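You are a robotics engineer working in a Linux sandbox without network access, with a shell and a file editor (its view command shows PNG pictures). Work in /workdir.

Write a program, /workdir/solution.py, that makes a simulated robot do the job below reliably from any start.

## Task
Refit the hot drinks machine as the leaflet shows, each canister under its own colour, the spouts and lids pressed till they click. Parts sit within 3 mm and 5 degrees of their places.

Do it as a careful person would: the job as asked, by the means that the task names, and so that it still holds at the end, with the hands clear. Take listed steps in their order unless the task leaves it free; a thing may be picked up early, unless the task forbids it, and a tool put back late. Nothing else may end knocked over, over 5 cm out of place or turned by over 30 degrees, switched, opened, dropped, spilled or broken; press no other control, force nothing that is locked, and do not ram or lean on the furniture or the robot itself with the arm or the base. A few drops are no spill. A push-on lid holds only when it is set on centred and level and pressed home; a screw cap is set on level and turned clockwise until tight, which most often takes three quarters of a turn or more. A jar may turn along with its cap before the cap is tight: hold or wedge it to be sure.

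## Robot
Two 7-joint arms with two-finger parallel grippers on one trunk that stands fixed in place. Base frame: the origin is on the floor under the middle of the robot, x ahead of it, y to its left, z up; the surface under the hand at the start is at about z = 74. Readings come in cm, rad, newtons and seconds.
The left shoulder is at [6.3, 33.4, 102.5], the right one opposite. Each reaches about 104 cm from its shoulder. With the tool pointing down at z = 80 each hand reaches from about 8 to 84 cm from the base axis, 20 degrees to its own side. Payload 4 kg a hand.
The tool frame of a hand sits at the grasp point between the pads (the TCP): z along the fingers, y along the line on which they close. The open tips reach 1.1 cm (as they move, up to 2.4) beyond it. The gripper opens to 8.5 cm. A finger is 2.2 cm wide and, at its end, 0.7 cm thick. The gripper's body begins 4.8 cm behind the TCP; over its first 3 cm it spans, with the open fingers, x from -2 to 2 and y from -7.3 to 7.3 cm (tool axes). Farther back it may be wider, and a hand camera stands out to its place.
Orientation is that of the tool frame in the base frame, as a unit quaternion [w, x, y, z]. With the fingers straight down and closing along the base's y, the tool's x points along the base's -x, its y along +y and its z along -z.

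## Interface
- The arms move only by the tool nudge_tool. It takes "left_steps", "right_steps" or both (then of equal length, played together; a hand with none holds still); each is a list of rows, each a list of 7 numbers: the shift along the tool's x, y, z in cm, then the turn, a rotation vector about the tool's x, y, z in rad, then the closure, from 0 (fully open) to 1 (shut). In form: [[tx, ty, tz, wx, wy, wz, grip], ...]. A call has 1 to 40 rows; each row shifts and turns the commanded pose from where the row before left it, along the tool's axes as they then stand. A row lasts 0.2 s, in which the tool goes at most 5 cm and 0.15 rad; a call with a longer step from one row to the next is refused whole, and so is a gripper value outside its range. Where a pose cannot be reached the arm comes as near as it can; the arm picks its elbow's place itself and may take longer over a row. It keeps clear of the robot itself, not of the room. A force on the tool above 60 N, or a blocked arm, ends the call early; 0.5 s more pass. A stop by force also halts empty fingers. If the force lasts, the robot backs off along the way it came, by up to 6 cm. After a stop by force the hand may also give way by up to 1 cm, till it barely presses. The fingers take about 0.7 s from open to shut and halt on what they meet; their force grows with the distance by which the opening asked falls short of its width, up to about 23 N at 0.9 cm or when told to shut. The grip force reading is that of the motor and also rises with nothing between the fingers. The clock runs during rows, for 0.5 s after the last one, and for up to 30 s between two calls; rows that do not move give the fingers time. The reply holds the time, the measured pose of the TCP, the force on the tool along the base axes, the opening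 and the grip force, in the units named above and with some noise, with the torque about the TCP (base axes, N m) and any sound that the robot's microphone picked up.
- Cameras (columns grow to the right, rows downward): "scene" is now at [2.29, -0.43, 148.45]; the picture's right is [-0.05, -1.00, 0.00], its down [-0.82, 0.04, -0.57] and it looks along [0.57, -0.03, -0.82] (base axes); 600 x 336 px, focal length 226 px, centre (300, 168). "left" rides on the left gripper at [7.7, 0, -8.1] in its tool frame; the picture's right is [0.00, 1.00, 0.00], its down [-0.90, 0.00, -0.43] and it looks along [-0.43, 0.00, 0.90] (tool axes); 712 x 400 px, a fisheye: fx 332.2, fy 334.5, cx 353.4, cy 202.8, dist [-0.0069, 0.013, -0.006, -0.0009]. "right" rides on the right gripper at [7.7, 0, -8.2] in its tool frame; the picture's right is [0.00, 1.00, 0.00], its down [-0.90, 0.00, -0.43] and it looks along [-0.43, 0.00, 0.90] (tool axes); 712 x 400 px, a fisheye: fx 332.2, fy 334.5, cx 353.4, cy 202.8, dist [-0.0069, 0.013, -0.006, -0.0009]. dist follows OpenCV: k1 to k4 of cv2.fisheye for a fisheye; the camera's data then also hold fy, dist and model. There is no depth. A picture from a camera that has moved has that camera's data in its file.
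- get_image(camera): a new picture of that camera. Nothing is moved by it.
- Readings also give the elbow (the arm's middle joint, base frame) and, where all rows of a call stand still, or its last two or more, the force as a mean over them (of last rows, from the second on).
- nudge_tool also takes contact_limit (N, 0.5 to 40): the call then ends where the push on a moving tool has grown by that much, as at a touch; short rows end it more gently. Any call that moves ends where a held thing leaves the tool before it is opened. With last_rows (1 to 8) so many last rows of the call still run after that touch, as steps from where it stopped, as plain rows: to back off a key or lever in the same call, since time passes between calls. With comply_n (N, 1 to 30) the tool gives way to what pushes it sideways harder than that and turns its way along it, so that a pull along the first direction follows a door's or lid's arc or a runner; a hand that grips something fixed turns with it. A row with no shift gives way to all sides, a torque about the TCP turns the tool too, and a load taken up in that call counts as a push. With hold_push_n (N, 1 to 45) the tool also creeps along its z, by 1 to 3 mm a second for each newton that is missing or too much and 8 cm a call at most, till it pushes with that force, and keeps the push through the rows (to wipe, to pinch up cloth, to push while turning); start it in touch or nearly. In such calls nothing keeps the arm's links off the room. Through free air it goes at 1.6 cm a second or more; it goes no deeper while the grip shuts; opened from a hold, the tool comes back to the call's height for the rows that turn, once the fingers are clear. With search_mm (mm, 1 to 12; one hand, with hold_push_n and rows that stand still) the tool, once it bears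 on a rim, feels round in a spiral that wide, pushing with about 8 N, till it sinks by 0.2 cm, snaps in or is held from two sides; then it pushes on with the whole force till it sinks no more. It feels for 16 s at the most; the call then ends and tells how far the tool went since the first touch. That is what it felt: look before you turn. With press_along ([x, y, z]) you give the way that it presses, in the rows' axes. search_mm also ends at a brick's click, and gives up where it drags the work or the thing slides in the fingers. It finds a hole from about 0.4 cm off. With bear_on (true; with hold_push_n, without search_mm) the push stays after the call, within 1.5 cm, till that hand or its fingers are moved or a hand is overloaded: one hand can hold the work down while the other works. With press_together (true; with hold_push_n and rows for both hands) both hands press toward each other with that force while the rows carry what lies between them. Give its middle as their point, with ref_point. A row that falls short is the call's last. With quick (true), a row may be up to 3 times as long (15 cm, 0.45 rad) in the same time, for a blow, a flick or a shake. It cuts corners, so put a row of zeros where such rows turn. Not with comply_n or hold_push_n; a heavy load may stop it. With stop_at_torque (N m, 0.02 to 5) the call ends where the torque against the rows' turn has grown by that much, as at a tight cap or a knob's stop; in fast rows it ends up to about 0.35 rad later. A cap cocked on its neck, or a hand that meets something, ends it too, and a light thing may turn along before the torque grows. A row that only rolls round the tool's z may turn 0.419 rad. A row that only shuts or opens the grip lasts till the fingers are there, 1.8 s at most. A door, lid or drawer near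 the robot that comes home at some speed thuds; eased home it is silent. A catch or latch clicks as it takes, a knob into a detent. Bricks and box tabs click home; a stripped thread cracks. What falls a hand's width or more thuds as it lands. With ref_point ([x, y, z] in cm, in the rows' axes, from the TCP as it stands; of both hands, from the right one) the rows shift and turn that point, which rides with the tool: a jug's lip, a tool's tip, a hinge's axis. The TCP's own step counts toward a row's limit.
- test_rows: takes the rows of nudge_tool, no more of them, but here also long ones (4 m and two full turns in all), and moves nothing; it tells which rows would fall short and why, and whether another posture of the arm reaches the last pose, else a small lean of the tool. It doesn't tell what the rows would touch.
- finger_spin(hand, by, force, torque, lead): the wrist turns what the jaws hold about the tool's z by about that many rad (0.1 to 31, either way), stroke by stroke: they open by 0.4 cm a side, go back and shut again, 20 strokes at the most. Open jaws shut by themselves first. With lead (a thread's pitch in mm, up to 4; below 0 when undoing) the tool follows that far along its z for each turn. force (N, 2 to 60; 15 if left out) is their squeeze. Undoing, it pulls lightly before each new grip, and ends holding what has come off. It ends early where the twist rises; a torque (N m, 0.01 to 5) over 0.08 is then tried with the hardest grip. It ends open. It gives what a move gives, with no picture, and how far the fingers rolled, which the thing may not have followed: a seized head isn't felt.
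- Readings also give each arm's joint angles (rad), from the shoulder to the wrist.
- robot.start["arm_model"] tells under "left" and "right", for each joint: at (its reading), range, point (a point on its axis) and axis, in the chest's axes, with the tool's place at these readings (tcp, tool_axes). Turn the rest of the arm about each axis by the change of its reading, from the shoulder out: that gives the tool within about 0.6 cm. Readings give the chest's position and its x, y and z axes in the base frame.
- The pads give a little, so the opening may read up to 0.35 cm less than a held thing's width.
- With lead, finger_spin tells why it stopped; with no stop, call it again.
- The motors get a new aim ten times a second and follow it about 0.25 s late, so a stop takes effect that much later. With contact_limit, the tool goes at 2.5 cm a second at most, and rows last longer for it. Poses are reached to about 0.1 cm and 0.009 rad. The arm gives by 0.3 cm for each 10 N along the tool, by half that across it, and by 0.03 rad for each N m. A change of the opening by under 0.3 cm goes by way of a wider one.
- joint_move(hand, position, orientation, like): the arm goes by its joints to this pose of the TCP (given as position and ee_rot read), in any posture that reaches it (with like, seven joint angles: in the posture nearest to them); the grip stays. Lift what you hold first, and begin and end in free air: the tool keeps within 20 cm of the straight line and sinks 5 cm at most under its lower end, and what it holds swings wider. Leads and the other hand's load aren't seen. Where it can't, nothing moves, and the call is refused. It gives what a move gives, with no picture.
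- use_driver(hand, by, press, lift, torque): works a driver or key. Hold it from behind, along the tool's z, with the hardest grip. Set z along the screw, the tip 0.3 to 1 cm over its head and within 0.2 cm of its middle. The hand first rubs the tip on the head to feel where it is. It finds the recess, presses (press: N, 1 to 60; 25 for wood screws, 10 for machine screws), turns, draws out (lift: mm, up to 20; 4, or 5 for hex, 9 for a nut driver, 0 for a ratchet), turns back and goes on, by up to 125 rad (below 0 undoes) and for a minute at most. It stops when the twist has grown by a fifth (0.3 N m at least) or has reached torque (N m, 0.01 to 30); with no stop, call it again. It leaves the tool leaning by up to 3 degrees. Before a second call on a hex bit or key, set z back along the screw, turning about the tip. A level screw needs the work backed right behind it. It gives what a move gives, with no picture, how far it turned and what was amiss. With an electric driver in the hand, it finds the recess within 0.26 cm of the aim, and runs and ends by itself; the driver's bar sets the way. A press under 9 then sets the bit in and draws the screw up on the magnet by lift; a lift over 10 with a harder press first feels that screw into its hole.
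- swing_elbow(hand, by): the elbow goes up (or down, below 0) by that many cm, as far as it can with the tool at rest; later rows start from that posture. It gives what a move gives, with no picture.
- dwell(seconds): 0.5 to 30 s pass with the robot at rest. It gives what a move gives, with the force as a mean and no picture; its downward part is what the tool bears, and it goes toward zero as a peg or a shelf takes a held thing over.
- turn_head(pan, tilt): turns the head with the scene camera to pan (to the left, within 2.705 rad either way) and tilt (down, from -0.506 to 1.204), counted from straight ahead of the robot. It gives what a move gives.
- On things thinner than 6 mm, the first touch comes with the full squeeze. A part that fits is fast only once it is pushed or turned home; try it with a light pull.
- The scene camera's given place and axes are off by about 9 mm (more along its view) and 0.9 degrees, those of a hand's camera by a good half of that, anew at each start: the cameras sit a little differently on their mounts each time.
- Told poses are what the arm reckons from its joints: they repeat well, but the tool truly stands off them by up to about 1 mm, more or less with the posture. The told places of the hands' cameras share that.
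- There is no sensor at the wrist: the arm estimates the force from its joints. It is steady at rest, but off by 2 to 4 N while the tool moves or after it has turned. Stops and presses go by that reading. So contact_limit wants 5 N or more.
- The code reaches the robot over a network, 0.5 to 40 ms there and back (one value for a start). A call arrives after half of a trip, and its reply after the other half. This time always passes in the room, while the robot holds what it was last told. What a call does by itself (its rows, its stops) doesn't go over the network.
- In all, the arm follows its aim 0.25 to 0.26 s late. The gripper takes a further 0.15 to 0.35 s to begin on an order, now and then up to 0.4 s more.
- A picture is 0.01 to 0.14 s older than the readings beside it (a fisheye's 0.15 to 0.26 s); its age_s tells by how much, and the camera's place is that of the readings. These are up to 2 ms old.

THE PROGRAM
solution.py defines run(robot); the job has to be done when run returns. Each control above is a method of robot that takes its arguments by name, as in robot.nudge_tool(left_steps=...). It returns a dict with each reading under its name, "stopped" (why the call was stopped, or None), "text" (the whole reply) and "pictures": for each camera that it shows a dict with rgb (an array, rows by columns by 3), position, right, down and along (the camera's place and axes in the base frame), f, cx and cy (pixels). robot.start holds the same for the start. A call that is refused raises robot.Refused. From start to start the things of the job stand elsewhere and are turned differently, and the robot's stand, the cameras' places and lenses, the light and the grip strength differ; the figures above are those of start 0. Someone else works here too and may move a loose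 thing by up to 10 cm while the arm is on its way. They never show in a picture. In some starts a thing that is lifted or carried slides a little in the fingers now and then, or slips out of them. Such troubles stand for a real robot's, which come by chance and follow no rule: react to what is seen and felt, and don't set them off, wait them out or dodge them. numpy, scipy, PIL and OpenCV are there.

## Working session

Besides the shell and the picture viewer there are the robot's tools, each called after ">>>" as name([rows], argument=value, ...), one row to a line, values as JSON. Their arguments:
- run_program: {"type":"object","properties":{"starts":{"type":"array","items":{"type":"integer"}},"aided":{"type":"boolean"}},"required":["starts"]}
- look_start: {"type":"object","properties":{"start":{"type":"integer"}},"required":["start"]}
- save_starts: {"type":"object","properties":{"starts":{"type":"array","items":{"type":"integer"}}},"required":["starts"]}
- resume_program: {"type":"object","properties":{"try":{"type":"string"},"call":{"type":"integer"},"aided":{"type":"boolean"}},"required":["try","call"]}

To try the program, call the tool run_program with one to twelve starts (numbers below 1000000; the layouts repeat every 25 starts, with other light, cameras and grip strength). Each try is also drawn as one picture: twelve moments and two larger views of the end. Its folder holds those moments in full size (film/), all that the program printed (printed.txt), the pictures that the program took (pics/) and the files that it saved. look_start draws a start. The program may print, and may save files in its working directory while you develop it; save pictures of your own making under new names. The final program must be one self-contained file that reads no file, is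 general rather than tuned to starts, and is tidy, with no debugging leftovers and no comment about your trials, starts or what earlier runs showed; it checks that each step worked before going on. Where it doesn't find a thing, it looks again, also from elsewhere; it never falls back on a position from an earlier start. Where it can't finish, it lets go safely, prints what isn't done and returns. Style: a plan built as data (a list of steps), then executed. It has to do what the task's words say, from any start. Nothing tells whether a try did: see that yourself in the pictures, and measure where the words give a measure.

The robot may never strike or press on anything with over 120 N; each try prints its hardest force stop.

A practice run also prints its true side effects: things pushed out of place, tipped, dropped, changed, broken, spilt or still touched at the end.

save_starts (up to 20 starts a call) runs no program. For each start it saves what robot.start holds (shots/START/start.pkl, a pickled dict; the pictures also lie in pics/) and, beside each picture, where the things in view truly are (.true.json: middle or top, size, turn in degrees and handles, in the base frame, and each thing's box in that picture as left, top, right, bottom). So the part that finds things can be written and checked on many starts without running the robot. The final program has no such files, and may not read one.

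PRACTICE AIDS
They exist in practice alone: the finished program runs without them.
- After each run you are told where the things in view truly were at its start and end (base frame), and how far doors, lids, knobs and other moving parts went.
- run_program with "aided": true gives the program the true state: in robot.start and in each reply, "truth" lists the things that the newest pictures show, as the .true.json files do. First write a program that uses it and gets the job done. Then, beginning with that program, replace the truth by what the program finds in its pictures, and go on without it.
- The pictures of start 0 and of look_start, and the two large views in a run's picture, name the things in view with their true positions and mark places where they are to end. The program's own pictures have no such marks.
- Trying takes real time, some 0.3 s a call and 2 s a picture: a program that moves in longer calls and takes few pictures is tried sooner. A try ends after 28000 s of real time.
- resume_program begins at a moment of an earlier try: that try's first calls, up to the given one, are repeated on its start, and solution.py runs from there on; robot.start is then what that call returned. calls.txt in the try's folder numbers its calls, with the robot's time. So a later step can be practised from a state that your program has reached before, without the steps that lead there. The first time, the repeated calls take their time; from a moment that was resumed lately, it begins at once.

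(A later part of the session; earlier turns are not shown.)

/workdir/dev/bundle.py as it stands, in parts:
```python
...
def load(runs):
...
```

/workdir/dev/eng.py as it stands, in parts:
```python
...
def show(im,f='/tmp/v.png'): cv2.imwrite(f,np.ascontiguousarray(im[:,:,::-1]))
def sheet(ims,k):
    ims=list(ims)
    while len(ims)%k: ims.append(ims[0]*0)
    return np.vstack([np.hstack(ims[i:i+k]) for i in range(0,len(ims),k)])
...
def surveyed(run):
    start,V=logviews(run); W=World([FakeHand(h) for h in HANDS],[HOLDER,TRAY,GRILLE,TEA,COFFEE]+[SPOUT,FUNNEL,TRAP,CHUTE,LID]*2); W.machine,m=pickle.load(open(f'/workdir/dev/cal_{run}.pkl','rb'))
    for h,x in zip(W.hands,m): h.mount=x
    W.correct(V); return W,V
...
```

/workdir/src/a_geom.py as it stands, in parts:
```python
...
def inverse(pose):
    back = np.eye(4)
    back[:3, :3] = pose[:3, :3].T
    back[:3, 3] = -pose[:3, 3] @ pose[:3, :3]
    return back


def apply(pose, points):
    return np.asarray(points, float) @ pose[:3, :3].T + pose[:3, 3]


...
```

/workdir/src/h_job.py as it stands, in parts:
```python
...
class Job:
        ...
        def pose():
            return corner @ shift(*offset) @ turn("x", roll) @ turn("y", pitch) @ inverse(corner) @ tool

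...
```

```bash
cd /workdir; cat dev/eng.py dev/plantest.py dev/verdict.py dev/errs.py dev/rec.py dev/sub.py build.py; ls shots | head -50
```

```text
import glob,pickle,json,sys
for _f in sorted(glob.glob('/workdir/src/[a-z]_*.py')): exec(compile(open(_f).read(),_f,'exec'))
from base import quat_R
def note(*a): print(*a)
def truth(*a): return ''
def show(im,f='/tmp/v.png'): cv2.imwrite(f,np.ascontiguousarray(im[:,:,::-1]))
def sheet(ims,k):
    ims=list(ims)
    while len(ims)%k: ims.append(ims[0]*0)
    return np.vstack([np.hstack(ims[i:i+k]) for i in range(0,len(ims),k)])
def oldviews(run,X=None):
    out=[]
    for n,h,r in pickle.load(open(f'/workdir/runs/{run}/shots.pkl','rb')):
        v=View(r['pictures'][h],h,np.eye(4),8.53); v.name=n
        CT=np.eye(4); CT[:3,:3]=np.array([[0,-0.9028,-0.43],[1,0,0],[0,-0.43,0.9028]]); CT[:3,3]=(7.69,0.04,-8.15) if h=='right' else (7.69,-0.07,-8.1)
        v.tool=v.told@inverse(CT)
        if X: v.pose=v.told@twist(X[h])
        out.append(v)
    return out
def draw(view,items,k=2,crop=None,gamma=0.7,width=1.5):
    """items: (outline, pose)"""
    im=(255*(view.rgb/255.)**gamma).astype(np.uint8)
    im=cv2.resize(im,None,fx=k,fy=k,interpolation=cv2.INTER_CUBIC); allp=[]
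    for o,pose in items:
        if not len(o.points): continue
        px,n,off,st=o.match(inverse(view.pose)@pose,width); allp.append(px)
        for p,f,s in zip(px,off,st):
            cv2.circle(im,tuple(int(v) for v in np.round(((p+.5)*k-.5)*4)),5,(0,255,0) if s>0 and abs(f)<1 else (255,0,0),-1,cv2.LINE_AA,2)
    if crop:
        P=np.concatenate(allp)*k if allp else np.array([[300.,200],[400,300]])*k
        c=(P.min(0)+P.max(0))/2; h=max((P.max(0)-P.min(0)).max()*0.62,30)
        M=np.array([[crop/2/h,0,crop/2-c[0]*crop/2/h],[0,crop/2/h,crop/2-c[1]*crop/2/h]])
        im=cv2.warpAffine(im,M,(crop,crop),flags=cv2.INTER_AREA)
    return im[::-1,::-1]
def pose_of(d,h):
    P=shift(*d[h+'_position']); P[:3,:3]=quat_R(d[h+'_ee_rot']); return P
def startviews(s):
    d=pickle.load(open(f'/workdir/shots/{s}/start.pkl','rb'))
    return [View(d['pictures'][h],h,pose_of(d,h),d[h+'_grip_width']) for h in HANDS]
np.set_printoptions(suppress=True, linewidth=200, precision=3)
def unpack(r):
    if not isinstance(r, dict) or not r.get('pictures'): return r
    return {**r, 'pictures': {c: {**p, 'rgb': cv2.imdecode(p['rgb'],1)} for c, p in r['pictures'].items()}}
def loadlog(run):
    run=f'/workdir/runs/{run}'
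    start,log=pickle.load(open(run+'/log.pkl','rb'))
    return unpack(start),[(n,k,unpack(r)) for n,k,r in log]
class Replay:
    class Refused(Exception): pass
    def __init__(s,run): s.start,s.log=loadlog(run); s.i=0
    def __getattr__(s,name):
        def call(**k):
            n,kk,r=s.log[s.i]; s.i+=1
            assert n==name,(s.i,n,name)
            if isinstance(r,tuple): raise s.Refused(r[1])
            return r
        return call
class Kin:
    """kinematic stand-in for the robot: no pictures but those of the start"""
    class Refused(Exception): pass
    def __init__(s,start):
        s.start=start; s.state={k:v for k,v in start.items() if k!='pictures'}; s.A={h:Arm(start,h) for h in HANDS}; s.rowcount=0; s.trace=[]
        s.P={h:pose_of(start,h) for h in HANDS}
    def put(s,h,P,q):
        s.P[h]=P; s.state={**s.state,h+'_position':list(P[:3,3]),h+'_ee_rot':list(np.roll(Rotation.from_matrix(P[:3,:3]).as_quat(),1)),h+'_joint angles':list(q),'stopped':None}
    def nudge_tool(s,**k):
        for h in HANDS:
            if h+'_steps' not in k: continue
            P=s.P[h]; q=np.array(s.state[h+'_joint angles'])
            for r in k[h+'_steps']:
                assert np.linalg.norm(r[:3])<=5 and np.linalg.norm(r[3:6])<=.15,r
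                P=P@twist(np.array(r[:6])); (q,),(ok,)=s.A[h].solve(P,q,10,0.0); s.rowcount+=1; s.trace.append((h,P,q))
                if not ok: print('KIN short',h,np.round(q,2))
            s.put(h,P,q); s.state[h+'_grip_width']=8.5*(1-r[6])
        return s.state
    def test_rows(s,**k): return {'text':'every row is in reach'}
    def joint_move(s,hand,position,orientation,like):
        s.put(hand,s.A[hand].forward(like)[0][0],like); return s.state
    def get_image(s,camera): return s.start
def logviews(run):
    start,log=loadlog(run); last=start
    V=[View(start['pictures'][h],h,pose_of(start,h),start[h+'_grip_width']) for h in HANDS]
    for v in V: v.truth=start.get('truth'); v.call=0
    for i,(n,k,r) in enumerate(log):
        if isinstance(r,tuple): continue
        if n=='get_image':
            h=k['camera']; v=View(r['pictures'][h],h,pose_of(last,h),last[h+'_grip_width']); v.truth=r.get('truth'); v.call=i+1; v.joints=last[h+'_joint angles']; v.age=r['pictures'][h].get('age_s'); V.append(v)
        elif 'left_position' in r: last=r
    return start,V
class FakeHand:
    def __init__(s,n): s.name=n; s.mount=np.zeros(6)
def calibrated(run,n=12):
    start,V=logviews(run); W=World([FakeHand(h) for h in HANDS],[HOLDER,TRAY,GRILLE,TEA,COFFEE]+[SPOUT,FUNNEL,TRAP,CHUTE,LID]*2); any(W.find_machine(v) for v in V[:2])
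    import io,contextlib
    with contextlib.redirect_stdout(io.StringIO()):
        for v in V[:n]: W.correct([v]); W.calibrate(v)
    W.correct(V); return W,V
RUNS=['011_start%d'%s for s in (2,4,5,7,8,9,17,18,20,22)]+['010_start1']
def surveyed(run):
    start,V=logviews(run); W=World([FakeHand(h) for h in HANDS],[HOLDER,TRAY,GRILLE,TEA,COFFEE]+[SPOUT,FUNNEL,TRAP,CHUTE,LID]*2); W.machine,m=pickle.load(open(f'/workdir/dev/cal_{run}.pkl','rb'))
    for h,x in zip(W.hands,m): h.mount=x
    W.correct(V); return W,V
def truths(V):
    T={}
    for v in V:
        for t in v.truth or []:
            if 'size' in t: T[(t['name'],tuple(t['centre']))]=t
    return list(T.values())
KINDOF={'drip tray':TRAY,'drip grille':GRILLE,'whipper spout':SPOUT,'mixing funnel':FUNNEL,'steam trap':TRAP,'tea canister':TEA,'coffee canister':COFFEE,'powder chute':CHUTE,'canister lid':LID,'spout holder':HOLDER}
def truepose(t):
    k=KINDOF[t['name']]; c=t['centre']; P=shift(c[0],c[1],t['foot_top_z'][0])@turn('z',t['yaw']+90)
    if k in (TEA,COFFEE): P=P@shift(1.35)
    if k is CHUTE: P=P@shift(-1.2)
    if k is SPOUT and t['tilt']>45: P=shift(*c)@turn('z',t['yaw'])@turn('x' if t['tilt']<135 else 'y',t['tilt'])@shift(0,0,-2.3)
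    return k,P
def shottruth(s):
    T={}
    for f in glob.glob(f'/workdir/shots/{s}/pics/*.true.json'):
        for t in json.load(open(f))['things']:
            if t['name'] in KINDOF: T[tuple(t['centre'])]=t
    return list(T.values())
def runworld(run):
    """views of a run with the mounts that it found"""
    import re
    start,V=logviews(run); line=next(l for l in open(f'/workdir/runs/{run}/notes.txt') if ' machine [' in l)
    nums=[float(x) for x in re.findall(r'-?\d+\.\d*(?:e-?\d+)?',line.split('machine')[1])]
    W=World([FakeHand(h) for h in HANDS],[]); W.machine=shift(*nums[:3])@turn('z',nums[3]); W.hands[0].mount=np.array(nums[4:10]); W.hands[1].mount=np.array(nums[10:16]); W.correct(V)
    return W,V
def tposes(v,kind): return [truepose(t)[1] for t in v.truth or [] if KINDOF.get(t['name']) is kind]
def wire(view,bodies,k=2,gamma=.6):
    im=(255*(view.rgb/255.)**gamma).astype(np.uint8); im=cv2.resize(im,None,fx=k,fy=k,interpolation=cv2.INTER_CUBIC)
    for (solids,pose),col in zip(bodies,[(255,0,0),(0,255,0),(0,160,255),(255,255,0)]*5):
        for s in solids:
            P=apply(pose,s.points); e=view.pose[:3,3]; d=np.linalg.norm(P-e,axis=1)
            hit=first_hit([*bodies,view.fingers()],e,unit(P-e))[0]
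            for p in view.project(P[hit>d-0.05]): cv2.circle(im,tuple(int(v) for v in np.round(((p+.5)*k-.5)*4)),5,col,-1,cv2.LINE_AA,2)
    return im[::-1,::-1]
def snapshots(run):
    out=[]
    with open(f'/workdir/runs/{run}/worlds.pkl','rb') as f:
        while f.peek(1): out.append(pickle.load(f))
    return out
def restore(run,call,robot=None):
    """the job as it stood at the last snapshot up to that call"""
    S=[s for s in snapshots(run) if s['call']<=call][-1]; start=unpack(pickle.load(open(f'/workdir/runs/{run}/log.pkl','rb'))[0])
    J=Job(robot or Kin(start),PLAN); W=J.world; W.machine,W.worktop=S['machine'],S['worktop']; J.planner.failures=S['failures']
    for p,(n,pose,st) in zip(W.parts,S['parts']): p.pose=pose; p.step=None if st is None else PLAN[st]
    for h,d in zip(W.hands,S['hands']):
        h.pose,h.joints,h.mount,h.opening,h.closure=d['pose'],d['joints'],d['mount'],d['opening'],d['closure']; h.load=None if d['load'] is None else W.parts[d['load']]; h.grasp=d['grasp'] and Grasp(*d['grasp'])
        if robot is None: J.robot.put(h.name,h.pose,h.joints)
    return J
def snapshot(*a): pass
from eng import *
import time
M=pickle.load(open('machines.pkl','rb'))
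def trueworld(s):
    start=pickle.load(open(f'/workdir/shots/{s}/start.pkl','rb')); K=Kin(start); hands=[Hand(K,h) for h in HANDS]
    T=[truepose(t) for t in shottruth(s)]; W=World(hands,[k for k,p in T]); W.machine=shift(*M[s])
    for part,(k,p) in zip(W.parts,T): part.pose=p
    W.worktop=ConvexHull([p.pose[:2,3] for p in W.parts]).equations
    return W
def desc(st): return '%d/%d'%(heading_of(st.tool),np.degrees(np.arctan2(-st.tool[2,0],-st.tool[2,2])))
def run1(s):
    W=trueworld(s); P=Planner(W); out=[f'{s}:']; t0=time.time()
    for step in PLAN:
        for k in range(4):
            parts=[p for p in W.loose if p.kind is step.kind]; t=time.time()
            try: m=P.plan(parts,step)
            except Trouble as e: out.append(f'FAIL({step.kind.name})'); parts[0].pose=step.goal(W); parts[0].step=step; break
            m.part.pose=m.place.part
            if VERBOSE or m.cost>4.5 or not m.final or time.time()-t>10: out.append(f"{'' if m.final else 'ASIDE '}{m.part.kind.name[:5]} {m.pick.hand.name[0]} {desc(m.pick)}>{desc(m.place)} w{m.pick.grasp.width} g{m.pick.grasp.cost:.1f} c{m.cost:.1f} {time.time()-t:.0f}s;")
            if m.final: m.part.step=step; m.part.pose=m.part.pose if not step.slides else W.machine@shift(*step.seat); break
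    return ' '.join(out)+f' [{time.time()-t0:.0f}s]'
VERBOSE='-v' in sys.argv
if __name__=='__main__':
    from multiprocessing import Pool
    for o in Pool(2).imap(run1,[int(a) for a in sys.argv[1:] if a!='-v'] or range(25)): print(o,flush=True)
"""true end state of each run against the seats, troubles, and what the notes measured"""
import sys,glob,re,pickle,numpy as np,os
SEAT={'drip tray':[(-2.1,0,2.5)],'drip grille':[(-2.1,0,4.1)],'whipper spout':[(0,y,11.9) for y in (4.4,-4.4)],'mixing funnel':[(0,y,15.6) for y in (4.4,-4.4)],'steam trap':[(0,y,18.1) for y in (4.4,-4.4)],
'tea canister':[(8.8,4.4,24.8)],'coffee canister':[(8.8,-4.4,24.8)],'powder chute':[(1.2,y,20.5) for y in (4.4,-4.4)],'canister lid':[(10.15,y,30.8) for y in (4.4,-4.4)]}
for d in sorted({d for a in sys.argv[1:] if a[0]!='-' for d in glob.glob(f'/workdir/runs/{a}*')},key=lambda d:(d.split('_')[0],int(d.split('start')[1].split('_')[0]))):
    N=open(d+'/notes.txt').read().split('\n'); name=os.path.basename(d)
    m=[float(x) for x in re.findall(r'-?\d+\.\d*',next(l for l in N if ' machine [' in l).split('machine')[1])[:2]]; M=np.array([round(m[0]-1.8)+1.8,round(m[1]/5)*5,74])
    log=pickle.load(open(d+'/log.pkl','rb'))[1]; last={}
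    for n,k,r in log:
        for t in (r.get('truth') or []) if isinstance(r,dict) else []:
            for j,s in enumerate(SEAT.get(t['name'],[])):
                e=np.array(t['centre'])-M-s
                if np.linalg.norm(e)<1.5: last[t['name'],j]=(e,t['tilt'],(t['yaw']+180)%180-90)
    bad=[f"{k[0]}{k[1]} {np.round(e,1)} tilt{t}" for k,(e,t,y) in last.items() if np.linalg.norm(e)>0.24 or t>1 or (k[0].split()[1] not in('spout','funnel','trap') and abs(y)>3)]
    c=lambda w:sum(w in l for l in N)
    print(name,f'seated {len(last)}',bad,f"moves {c(' move ')} felt {c(' felt ')} slid {c(' slid')}",open(d+'/printed.txt').read().strip().split('\n')[-1].split('{')[0])
    for l in N:
        if 'TROUBLE' in l or 'moved?' in l: print('     ',l[:130])
import sys,glob,re,numpy as np
D={}
for f in [f for a in sys.argv[1:] for f in glob.glob(f'/workdir/runs/{a}*/notes.txt')]:
    kind=''
    for l in open(f):
        w=l.split()
        if w[2]=='move': kind=w[3][:6]
        m=re.search(r'ERR (\S+) (\S+) (\S+) yaw (\S+) tilt (\S+)',l)
        if m and w[2] in('observe','held','load','inspect','base'):
            sh=[float(x) for x in re.findall(r'(?:firm|loose|level|free) (\d\.\d+)',l)] or [float(re.search(r' (\d\.\d+) \d+ \[',l).group(1))]
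            D.setdefault((kind,w[2]),[]).append([float(x) for x in m.groups()[:4]]+[max(sh),sh[-1]-sh[0]])
for k in sorted(D):
    a=np.array(D[k]); f=lambda v:' '.join('%5.2f'%x for x in v)
    print('%-7s%-8s n%3d med'%(*k,len(a)),f(np.median(a[:,:3],0)),'| p95',f(np.percentile(abs(a[:,:3]),95,0)),'| max',f(abs(a[:,:4]).max(0)),'| share',f(np.percentile(a[:,4],[0,50])),'| gain',f(np.percentile(a[:,5],[50,100])))


# ---- development recorder
import pickle as _pickle, time as _time, traceback as _traceback
_run = run
def note(*a):
    with open('notes.txt', 'a') as f: print('%4.0f #%d' % (RECORDER.now, len(RECORDER.log)), *a, file=f)
_NAMES = {'drip tray':'drip tray','drip grille':'grille','whipper spout':'spout','mixing funnel':'funnel','steam trap':'steam trap','tea canister':'tea canister','coffee canister':'coffee canister','powder chute':'chute','canister lid':'lid','spout holder':'spout holder'}
def truth(kind, pose):
    best = None
    c = apply(pose, (-1.35 * ('canister' in kind.name) + 1.2 * (kind.name == 'chute'), 0, {'drip tray':1.3,'grille':1,'spout':2.3,'funnel':2.2,'steam trap':.9,'chute':2.2,'lid':1.25}.get(kind.name, 5.25)))
    for t in RECORDER.truth:
        if _NAMES.get(t['name']) == kind.name:
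            d = c - t['centre']
            if best is None or np.linalg.norm(d) < np.linalg.norm(best[0]): best = d, t
    if best is None: return ''
    return 'ERR %.2f %.2f %.2f yaw %.0f tilt %d' % (*best[0], wrap((yaw_of(pose) - best[1]['yaw'] - 90) * kind.folds) / max(1, kind.folds), best[1]['tilt'])
def snapshot(job):
    w = job.world
    with open('worlds.pkl', 'ab') as f:
        _pickle.dump(dict(call=len(RECORDER.log), machine=w.machine, worktop=w.worktop, parts=[(p.kind.name, p.pose, p.step and PLAN.index(p.step)) for p in w.parts],
            hands=[dict(pose=h.pose, joints=h.joints, mount=h.mount, opening=h.opening, closure=h.closure, load=h.load and w.parts.index(h.load), grasp=h.grasp and (h.grasp.tool, h.grasp.point, h.grasp.width)) for h in w.hands], failures=job.planner.failures), f)
class _Recorder:
    truth = []
    def __init__(s, robot): s._r = robot; s.start = robot.start; s.Refused = robot.Refused; s.log = []; s.spent = {}
    def __getattr__(s, name):
        def call(**k):
            t = _time.time()
            try: r = getattr(s._r, name)(**k)
            except s._r.Refused as e: s.log.append((name, k, ('refused', str(e)))); raise
            s.spent[name] = s.spent.get(name, 0) + _time.time() - t
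            s.log.append((name, k, r))
            if name == 'get_image': s.truth = r.get('truth') or []
            if 'time_s' in r: s.now = r['time_s']
            return r
        return call
def run(robot):
    np.set_printoptions(suppress=True, linewidth=200, precision=3)
    global RECORDER
    rec = RECORDER = _Recorder(robot); t = _time.time(); rec.now = 0
    try: _run(rec)
    except Exception: _traceback.print_exc(); print(_traceback.format_exc())
    print('real %.0f s, sim %.0f s, calls %d' % (_time.time() - t, rec.now, len(rec.log)), {k: round(v) for k, v in rec.spent.items()})
    def pack(r):
        if not isinstance(r, dict) or not r.get('pictures'): return r
        return {**r, 'pictures': {c: {**p, 'rgb': cv2.imencode('.png', np.asarray(p['rgb'], np.uint8))[1]} for c, p in r['pictures'].items()}}
    _pickle.dump((pack(robot.start), [(n, k, pack(r)) for n, k, r in rec.log]), open('log.pkl', 'wb'))
def sub(p,a,b):
    p=p if p.startswith('/') else __import__('glob').glob(f'/workdir/src/{p}_*.py')[0]
    s=open(p).read(); assert a in s,(p,a); open(p,'w').write(s.replace(a,b))
def between(p,a,b,new):
    p=p if p.startswith('/') else __import__('glob').glob(f'/workdir/src/{p}_*.py')[0]
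    s=open(p).read(); i=s.index(a); j=s.index(b,i+1) if b else len(s); open(p,'w').write(s[:i]+new+s[j:])
import glob,sys,re
final=len(sys.argv)>1 and sys.argv[1]=='final'
text='\n\n'.join(open(f).read().rstrip('\n')+'\n' for f in sorted(glob.glob('/workdir/src/[a-z]_*.py')))
if final: text=''.join(l for l in text.splitlines(True) if not l.rstrip().endswith('# dev'))
else: text+=open('/workdir/dev/rec.py').read()
open('/workdir/solution.py','w').write(text); compile(text,'solution.py','exec'); print(len(text.splitlines()),'lines')
0
1
10
11
12
13
14
15
16
17
18
19
2
20
21
22
23
24
3
4
5
6
7
8
9
```

View /tmp/v.png

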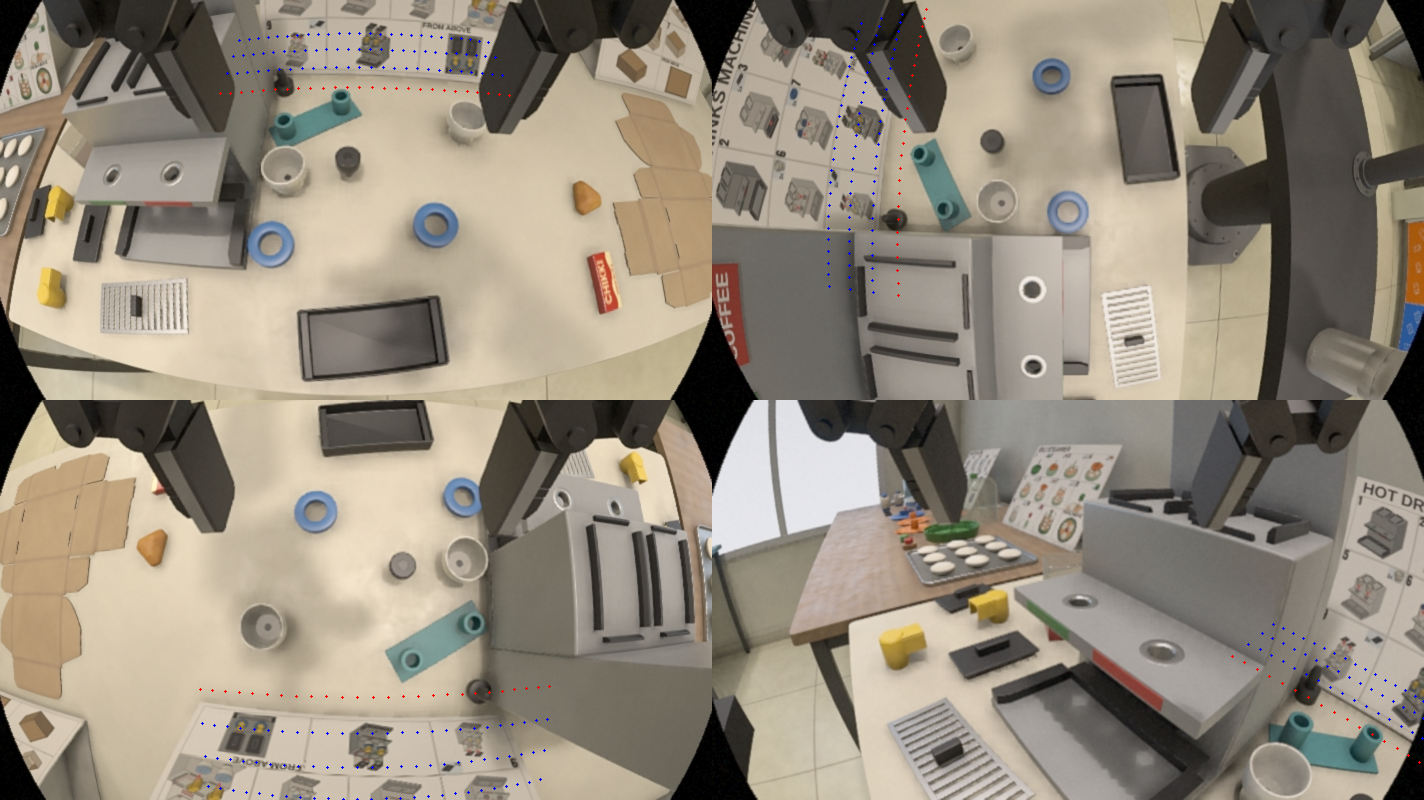

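```bash
cd /workdir; ls runs/013_start16 runs/013_start16/film; ls start0/pics; cat runs/013_start16/notes.txt | head -80 | cut -c1-200
```

```text
runs/013_start16:
calls.txt
film
film.png
log.pkl
notes.txt
pics
printed.txt
solution.py

runs/013_start16/film:
00_0s.png
01_31s.png
02_78s.png
03_101s.png
04_139s.png
05_182s.png
06_234s.png
07_298s.png
08_373s.png
09_445s.png
10_555s.png
11_656s.png
000_left.json
000_left.png
000_right.json
000_right.png
000_scene.json
000_scene.png
   0 #0 calibrate left 0.92 415 [-0.001  0.002  0.007  0.007  0.001 -0.   ]
   0 #0 calibrate right 0.85 435 [-0.394 -0.57   0.485 -0.01   0.002  0.014]
   0 #0 posture [-0.515  0.367 -1.234  1.501  0.347  1.517  2.426] [ 0.35   0.157 -0.     1.525  0.001  1.458  2.793]
   9 #3 travel right 13 [0.44 0.9 ] None
   9 #3 posture [-0.073  0.312 -0.721  1.405  0.206  1.501  2.505] [ 0.437  0.237  0.     1.424 -0.     1.48   2.705]
  13 #6 travel left 2 [0.06 0.4 ] None
  13 #7 calibrate left 0.9 394 [ 0.133  0.032 -0.031  0.002 -0.005  0.003]
  15 #9 travel left 6 [0.1  0.23] None
  15 #10 calibrate left 0.89 638 [ 0.082  0.029 -0.047  0.003 -0.002  0.003]
  19 #12 travel left 11 [0.06 0.26] None
  19 #13 calibrate left 0.91 482 [-0.061 -0.237 -0.057  0.001  0.    -0.001]
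  22 #15 travel left 11 [0.09 0.45] None
  22 #16 calibrate left 0.94 229 [ 0.06   0.196 -0.017  0.004  0.     0.   ]
  26 #18 travel left 13 [0.09 0.22] None
  26 #19 calibrate left 0.92 375 [ 0.118 -0.015  0.031  0.001 -0.002  0.001]
  31 #21 travel left 15 [0.14 0.51] None
  31 #21 posture [-0.466  0.227  0.684  1.482 -0.155  1.489  2.803] [-0.995  0.206 -0.001  1.464 -0.013  1.475  2.649]
  37 #24 travel right 12 [0.06 0.38] None
  37 #25 calibrate right 0.87 384 [ 0.078 -0.003 -0.115  0.001 -0.    -0.   ]
  40 #27 travel right 6 [0.17 0.32] None
  40 #28 calibrate right 0.92 611 [ 0.088  0.082 -0.1    0.    -0.008 -0.002]
  40 #28 posture [ 0.283  0.283 -0.604  1.871  0.553  0.878  1.963] [0.781 0.225 0.021 1.889 0.325 0.802 2.178]
  46 #31 travel right 11 [0.04 0.27] None
  46 #32 calibrate right 0.89 479 [ 0.122 -0.082 -0.036 -0.002 -0.003 -0.   ]
  50 #34 travel right 11 [0.08 0.29] None
  50 #35 calibrate right 0.94 226 [ 0.1   -0.208 -0.022 -0.002  0.004  0.001]
  54 #37 travel right 13 [0.09 0.04] None
  54 #38 calibrate right 0.91 363 [ 0.11  -0.064 -0.012  0.002 -0.003 -0.001]
  54 #38 machine [51.76  -4.983 74.036] -0.11176860234612397 [array([-0.273,  0.038,  0.935,  0.003, -0.004, -0.011]), array([-0.128,  0.426,  0.764,  0.004,  0.008,  0.005])]
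  54 #38 found spout holder [ 65.04 -27.55  74.04] 0 1.0 0.97 614
  54 #38 found spout [ 58.3  -38.47  73.93] 0 1.0 0.94 407
  54 #38 found spout [ 67.78 -40.32  73.97] 0 1.0 0.94 368
  54 #38 found drip tray [ 38.99 -40.36  74.04] 1 1.0 0.93 1590
  54 #38 found chute [33.73 16.79 74.04] -100 1.0 0.93 517
  54 #38 found steam trap [ 39.14 -23.27  74.04] 0 1.0 0.92 617
  54 #38 found steam trap [ 49.42 -32.93  74.04] 0 1.0 0.92 628
  54 #38 found chute [37.52 31.81 74.04] -3 1.0 0.9 496
  54 #38 found tea canister [83.27 10.46 74.04] 21 1.0 0.89 956
  54 #38 found coffee canister [60.06 24.59 74.04] -95 1.0 0.89 1733
  54 #38 found lid [58.29 13.1  74.04] -1 1.0 0.88 526
  54 #38 found lid [42.48 14.14 74.04] 94 1.0 0.87 658
  54 #38 found grille [39.17 -6.57 74.04] -5 1.0 0.81 953
  54 #38 found funnel [ 50.39 -43.99  74.04] 0 1.0 0.76 785
  54 #38 found funnel [ 52.73 -23.74  74.04] 0 1.0 0.76 772
  54 #38 move drip tray right True 2.0 -88/0 89/0 0.3 2.3 2.3
  78 #39 posture [ 0.187  0.801  0.552  0.518 -0.405  1.878  0.086] [ 0.049  0.787  0.005  0.507 -0.003  1.847 -0.049]
  85 #42 travel right 16 [0.21 0.26] None
  85 #43 observe drip tray 0.83 155 [0.14 0.02 0.   0.   0.   0.  ] ERR 0.13 0.06 0.04 yaw 0 tilt 0
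  89 #45 close 0.81 98 [-0.03 -0.04  0.    0.    0.    0.  ] ERR 0.10 0.02 0.04 yaw 0 tilt 0
  90 #46 grip right drip tray 0.29 [1.1 0.2 0.9]
  90 #47 held 0.78 76 [ 0.05  0.09  0.   -0.   -0.   -0.  ] ERR 0.01 0.03 0.04 yaw 0 tilt 0
 101 #50 travel right 30 [0.13 0.36] None
 101 #51 register 0.78 94 [ 0.128 -0.011  0.034  0.    -0.001 -0.001]
 101 #51 load drip tray 51 firm 0.47 [-0.    0.05  0.01 -0.   -0.    0.01] loose 0.76 [ 0.02  0.1   0.19 -0.01  0.01  0.01] ERR -0.01 -0.10 -0.17 yaw -0 tilt 7
 104 #53 register 0.82 59 [ 0.067 -0.003  0.053  0.    -0.002 -0.   ]
 104 #53 load drip tray 42 firm 0.75 [ 0.02  0.05 -0.   -0.    0.   -0.01] loose 0.70 [ 0.03  0.05 -0.01 -0.01  0.06 -0.01] ERR -0.07 -0.11 -0.18 yaw 0 tilt 8
 104 #53 aim [ 0.04 -0.01  0.2 ] [0.11 0.51]
 108 #54 touch [ 0.02  0.04 -0.21] [-0.3  0.2 -0.3] False
 111 #57 register 0.86 182 [ 0.134 -0.009  0.051 -0.     0.001 -0.   ]
 111 #57 inspect drip tray 175 level 0.73 [-3.31  0.19  0.    0.    0.   -0.01] free 0.74 [-3.31  0.15 -0.   -0.01 -0.02 -0.01] ERR 0.10 0.12 0.04 yaw -0 tilt 0
 116 #59 travel right 19 [0.12 0.07] None
 118 #60 posture [-0.269  0.251  0.949  1.492 -0.209  1.496  0.031] [-0.987  0.194 -0.     1.47  -0.003  1.469 -0.2  ]
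 131 #64 travel left 39 [0.34 0.27] None
 139 #66 pushed [-0.09 -0.06 -0.05] [ 0.3 -0.3 -0.9]
 144 #70 register 0.9 162 [ 0.019 -0.016  0.004 -0.001 -0.     0.   ]
 144 #70 inspect drip tray 124 level 0.76 [ 0.12  0.11  0.    0.    0.   -0.  ] free 0.84 [ 0.16 -0.03 -0.13  0.01  0.02  0.01] ERR 0.13 0.03 0.04 yaw -0 tilt 0
 144 #70 move grille left True 3.5 -5/40 0/40 0.9 2.9 2.9
 147 #71 posture [ 0.449  0.792 -0.915  1.791  1.169  1.033  1.229] [1.049 0.579 0.053 1.814 0.468 0.605 1.771]
 153 #74 travel left 4 [0.13 0.46] None
 153 #75 observe grille 0.94 122 [-0.11  0.01  0.    0.    0.   -0.  ] ERR -0.04 0.05 0.04 yaw -0 tilt 0
 157 #77 close 0.74 113 [-0.04  0.    0.    0.    0.   -0.  ] ERR -0.07 0.05 0.04 yaw -0 tilt 0
 158 #78 grip left grille 1.0 [-1.1 -0.9  4.2]
 158 #79 held 0.6 114 [-0.01 -0.   -0.   -0.   -0.   -0.  ] ERR -0.05 0.04 0.04 yaw -0 tilt 0
 163 #82 travel left 2 [0.1  0.29] None
 166 #84 register 0.77 54 [ 0.047 -0.023  0.043 -0.    -0.001 -0.001]
 166 #84 load grille 105 firm 0.73 [-0.02 -0.01  0.    0.    0.01  0.  ] loose 0.72 [-0.07 -0.    0.07  0.    0.    0.  ] ERR -0.07 -0.00 0.06 yaw -0 tilt 0
 166 #84 base drip tray 0.9 75 [0.1  0.04 0.  ] ERR 0.23 0.07 0.04 yaw -0 tilt 0
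 168 #86 register 0.73 58 [ 0.047 -0.026  0.045  0.    -0.001 -0.001]
 168 #86 load grille 105 firm 0.66 [ 0.01  0.    0.02 -0.   -0.    0.  ] loose 0.62 [-0.04  0.    0.11 -0.   -0.   -0.  ] ERR -0.06 0.05 0.02 yaw -0 tilt 0
 168 #86 base drip tray 0.9 87 [-0.03 -0.01  0.  ] ERR 0.20 0.06 0.04 yaw -0 tilt 0
```

```bash
cd /workdir; cat > /tmp/t1.py <<'E'
from eng import *
M=pickle.load(open('machines.pkl','rb')); print({k:v[:2] for k,v in M.items()})
ims=[]
for s in range(25):
    d=pickle.load(open(f'/workdir/shots/{s}/start.pkl','rb')); p=d['pictures']['scene']
    R=np.array([p['right'],p['down'],p['along']]); im=cv2.resize(np.asarray(p['rgb'],np.uint8),None,fx=2,fy=2,interpolation=cv2.INTER_CUBIC)
    def pr(X):
        l=R@(np.array(X)+M[s]-p['position']); return (l[:2]/l[2]*p['f']+(p['cx'],p['cy']))*2
    for y in np.arange(-60,0,2.5): cv2.circle(im,tuple(int(v) for v in pr((26,y,0))),1,(255,0,0),-1)
    c=pr((26,-20,8)); x0,y0=int(c[0]-140),max(0,int(c[1]-90))
    ims.append(cv2.putText(im[y0:y0+190,x0:x0+280].copy(),str(s),(3,185),0,.6,(0,0,255),2))
show(sheet(ims,5))
E
rm -f /tmp/v.png; dev/py /tmp/t1.py
```

```text
{0: array([51.72,  0.  ]), 1: array([51.72,  0.  ]), 2: array([41.72, 15.  ]), 3: array([51.72, 25.  ]), 4: array([61.72, 15.  ]), 5: array([51.72,  0.  ]), 6: array([46.72, 10.  ]), 7: array([41.72, 35.  ]), 8: array([56.72, -5.  ]), 9: array([ 56.72, -10.  ]), 10: array([56.72, 10.  ]), 11: array([56.72, -5.  ]), 12: array([51.72, -5.  ]), 13: array([51.72,  5.  ]), 14: array([56.72,  0.  ]), 15: array([56.72,  0.  ]), 16: array([51.72, -5.  ]), 17: array([46.72, 10.  ]), 18: array([56.72, 20.  ]), 19: array([56.72,  0.  ]), 20: array([ 51.72, -25.  ]), 21: array([51.72,  0.  ]), 22: array([61.72, 15.  ]), 23: array([41.72, 15.  ]), 24: array([56.72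, 20.  ])}
```

```bash
cd /workdir; sed -i 's/np.array(X)+M\[s\]-/np.array(X)+np.r_[M[s],74]-/' /tmp/t1.py; cat dev/plantest.py | grep -n "shift(\*M"; python3 -c "
import pickle; M=pickle.load(open('/workdir/dev/machines.pkl','rb')); print(M[0], len(M[0]))"
```

```text
6:    T=[truepose(t) for t in shottruth(s)]; W=World(hands,[k for k,p in T]); W.machine=shift(*M[s])
[51.72  0.   74.  ] 3
```

```bash
cd /workdir; sed -i 's/np.r_\[M\[s\],74\]/M[s]/' /tmp/t1.py; rm -f /tmp/v.png; dev/py /tmp/t1.py >/dev/null; ls -la /tmp/v.png
```

```text
-rw-r--r-- 1 agent agent 2205989 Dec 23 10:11 /tmp/v.png
```

View /tmp/v.png

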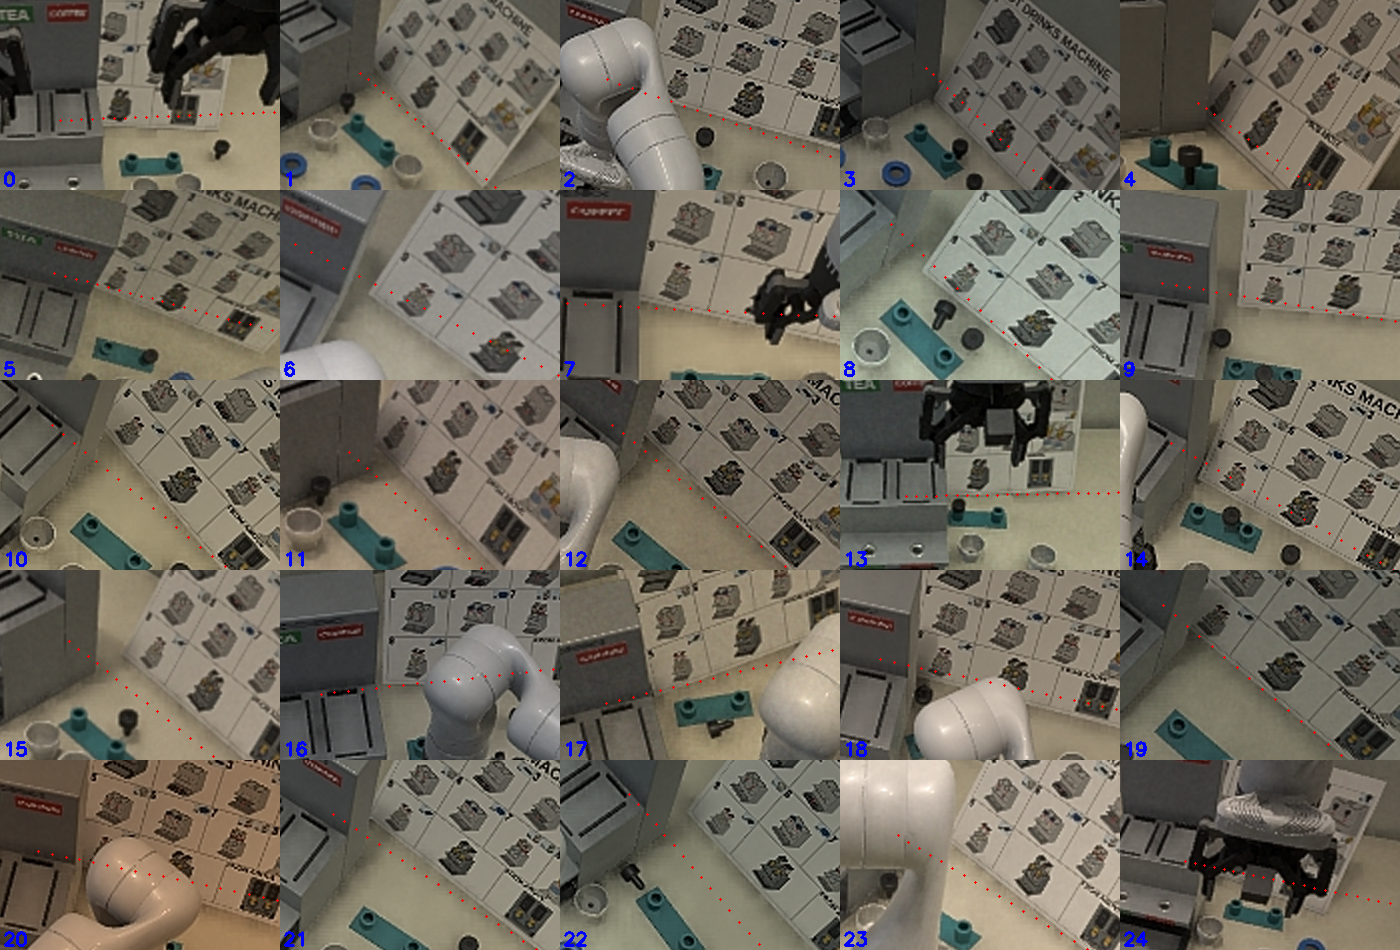

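```bash
cd /workdir; cat > /tmp/t1.py <<'E'
from eng import *
import collections
C=collections.Counter()
for f in glob.glob('/workdir/shots/*/pics/*.true.json'):
    for t in json.load(open(f))['things']: C[t['name']]+=1
print(C)
W,V=surveyed('011_start18')
for i,v in enumerate(V[:14]): print(i,v.hand,np.round(apply(inverse(W.machine),v.pose[:3,3]),1))
# homography-free: triangulate ORB matches near the leaflet
sift=cv2.SIFT_create(); F=[sift.detectAndCompute(cv2.resize(cv2.cvtColor(v.rgb,cv2.COLOR_RGB2GRAY),None,fx=2,fy=2),None) for v in V[:14]]
def ray(v,p):
    flat=((np.array(p)+.5)/2-.5-v.centre)/v.focal; a=np.linalg.norm(flat); return v.pose[:3,:3]@np.r_[flat/a*np.sin(a),np.cos(a)]
P=[]
for a,b in itertools.combinations(range(len(F)),2):
    for m,n in cv2.BFMatcher().knnMatch(F[a][1],F[b][1],k=2):
        if m.distance<.75*n.distance:
            r,s=ray(V[a],F[a][0][m.queryIdx].pt),ray(V[b],F[b][0][m.trainIdx].pt); o,q=V[a].pose[:3,3],V[b].pose[:3,3]
            if r@s>0.98: continue
            t=np.linalg.lstsq(np.c_[r,-s],q-o,rcond=None)[0]; X,Y=o+t[0]*r,q+t[1]*s
            if np.linalg.norm(X-Y)<.4 and t.min()>0: P.append(apply(inverse(W.machine),(X+Y)/2))
P=np.array(P); P=P[(P[:,0]>22)&(P[:,0]<50)&(P[:,1]<-10)&(P[:,1]>-50)&(P[:,2]>1)]
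print(np.round(P[np.argsort(P[:,2])],1)[::max(1,len(P)//30)])
E
dev/py /tmp/t1.py
```

```text
Counter({'mixing funnel': 150, 'steam trap': 150, 'powder chute': 150, 'whipper spout': 150, 'canister lid': 150, 'tea canister': 75, 'coffee canister': 75, 'drip tray': 75, 'drip grille': 75, 'spout holder': 21, 'drinks machine leaflet': 3})
0 left [-18.8  23.2  46.5]
1 right [-17.8 -21.5  47.9]
2 left [-16.1  24.3  39.8]
3 left [-19.2   3.3  28.8]
4 left [-14.6 -14.9  23.9]
5 left [ 1.7  4.9 47.8]
6 left [14.3 23.5 43.9]
7 right [-15.5 -23.8  39. ]
8 right [-18.   -2.9  28.3]
9 right [-16.7   7.4  23.6]
10 right [ -3.9 -10.6  46.8]
11 right [ 14.3 -28.1  42.8]
[[ 27.  -15.    1.2]
 [ 26.6 -14.8   1.7]
 [ 26.9 -38.1   2.3]
 [ 26.5 -40.    3. ]
 [ 26.9 -42.6   3.7]
 [ 28.1 -26.5   4.1]
 [ 28.5 -23.8   4.6]
 [ 28.5 -24.7   4.9]
 [ 29.  -13.8   5.4]
 [ 28.8 -16.4   5.7]
 [ 29.4 -13.9   6. ]
 [ 29.5 -13.3   6.2]
 [ 29.7 -14.3   6.6]
 [ 29.6 -27.7   7.3]
 [ 30.  -18.3   7.5]
 [ 29.  -40.5   7.6]
 [ 29.9 -39.2   7.8]
 [ 29.2 -42.7   8. ]
 [ 29.9 -25.2   8.1]
 [ 29.9 -34.3   8.1]
 [ 29.3 -35.1   8.4]
 [ 31.2 -15.3   9.1]
 [ 29.9 -35.1   9.3]
 [ 31.4 -14.3   9.7]
 [ 30.8 -41.9  10.4]
 [ 30.8 -21.1  11.2]
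 [ 31.2 -47.6  12.1]
 [ 32.8 -21.5  12.8]
 [ 32.6 -43.1  13.8]
 [ 33.6 -45.   15.2]
 [ 34.8 -20.1  15.5]
 [ 35.7 -16.8  17.2]]
```

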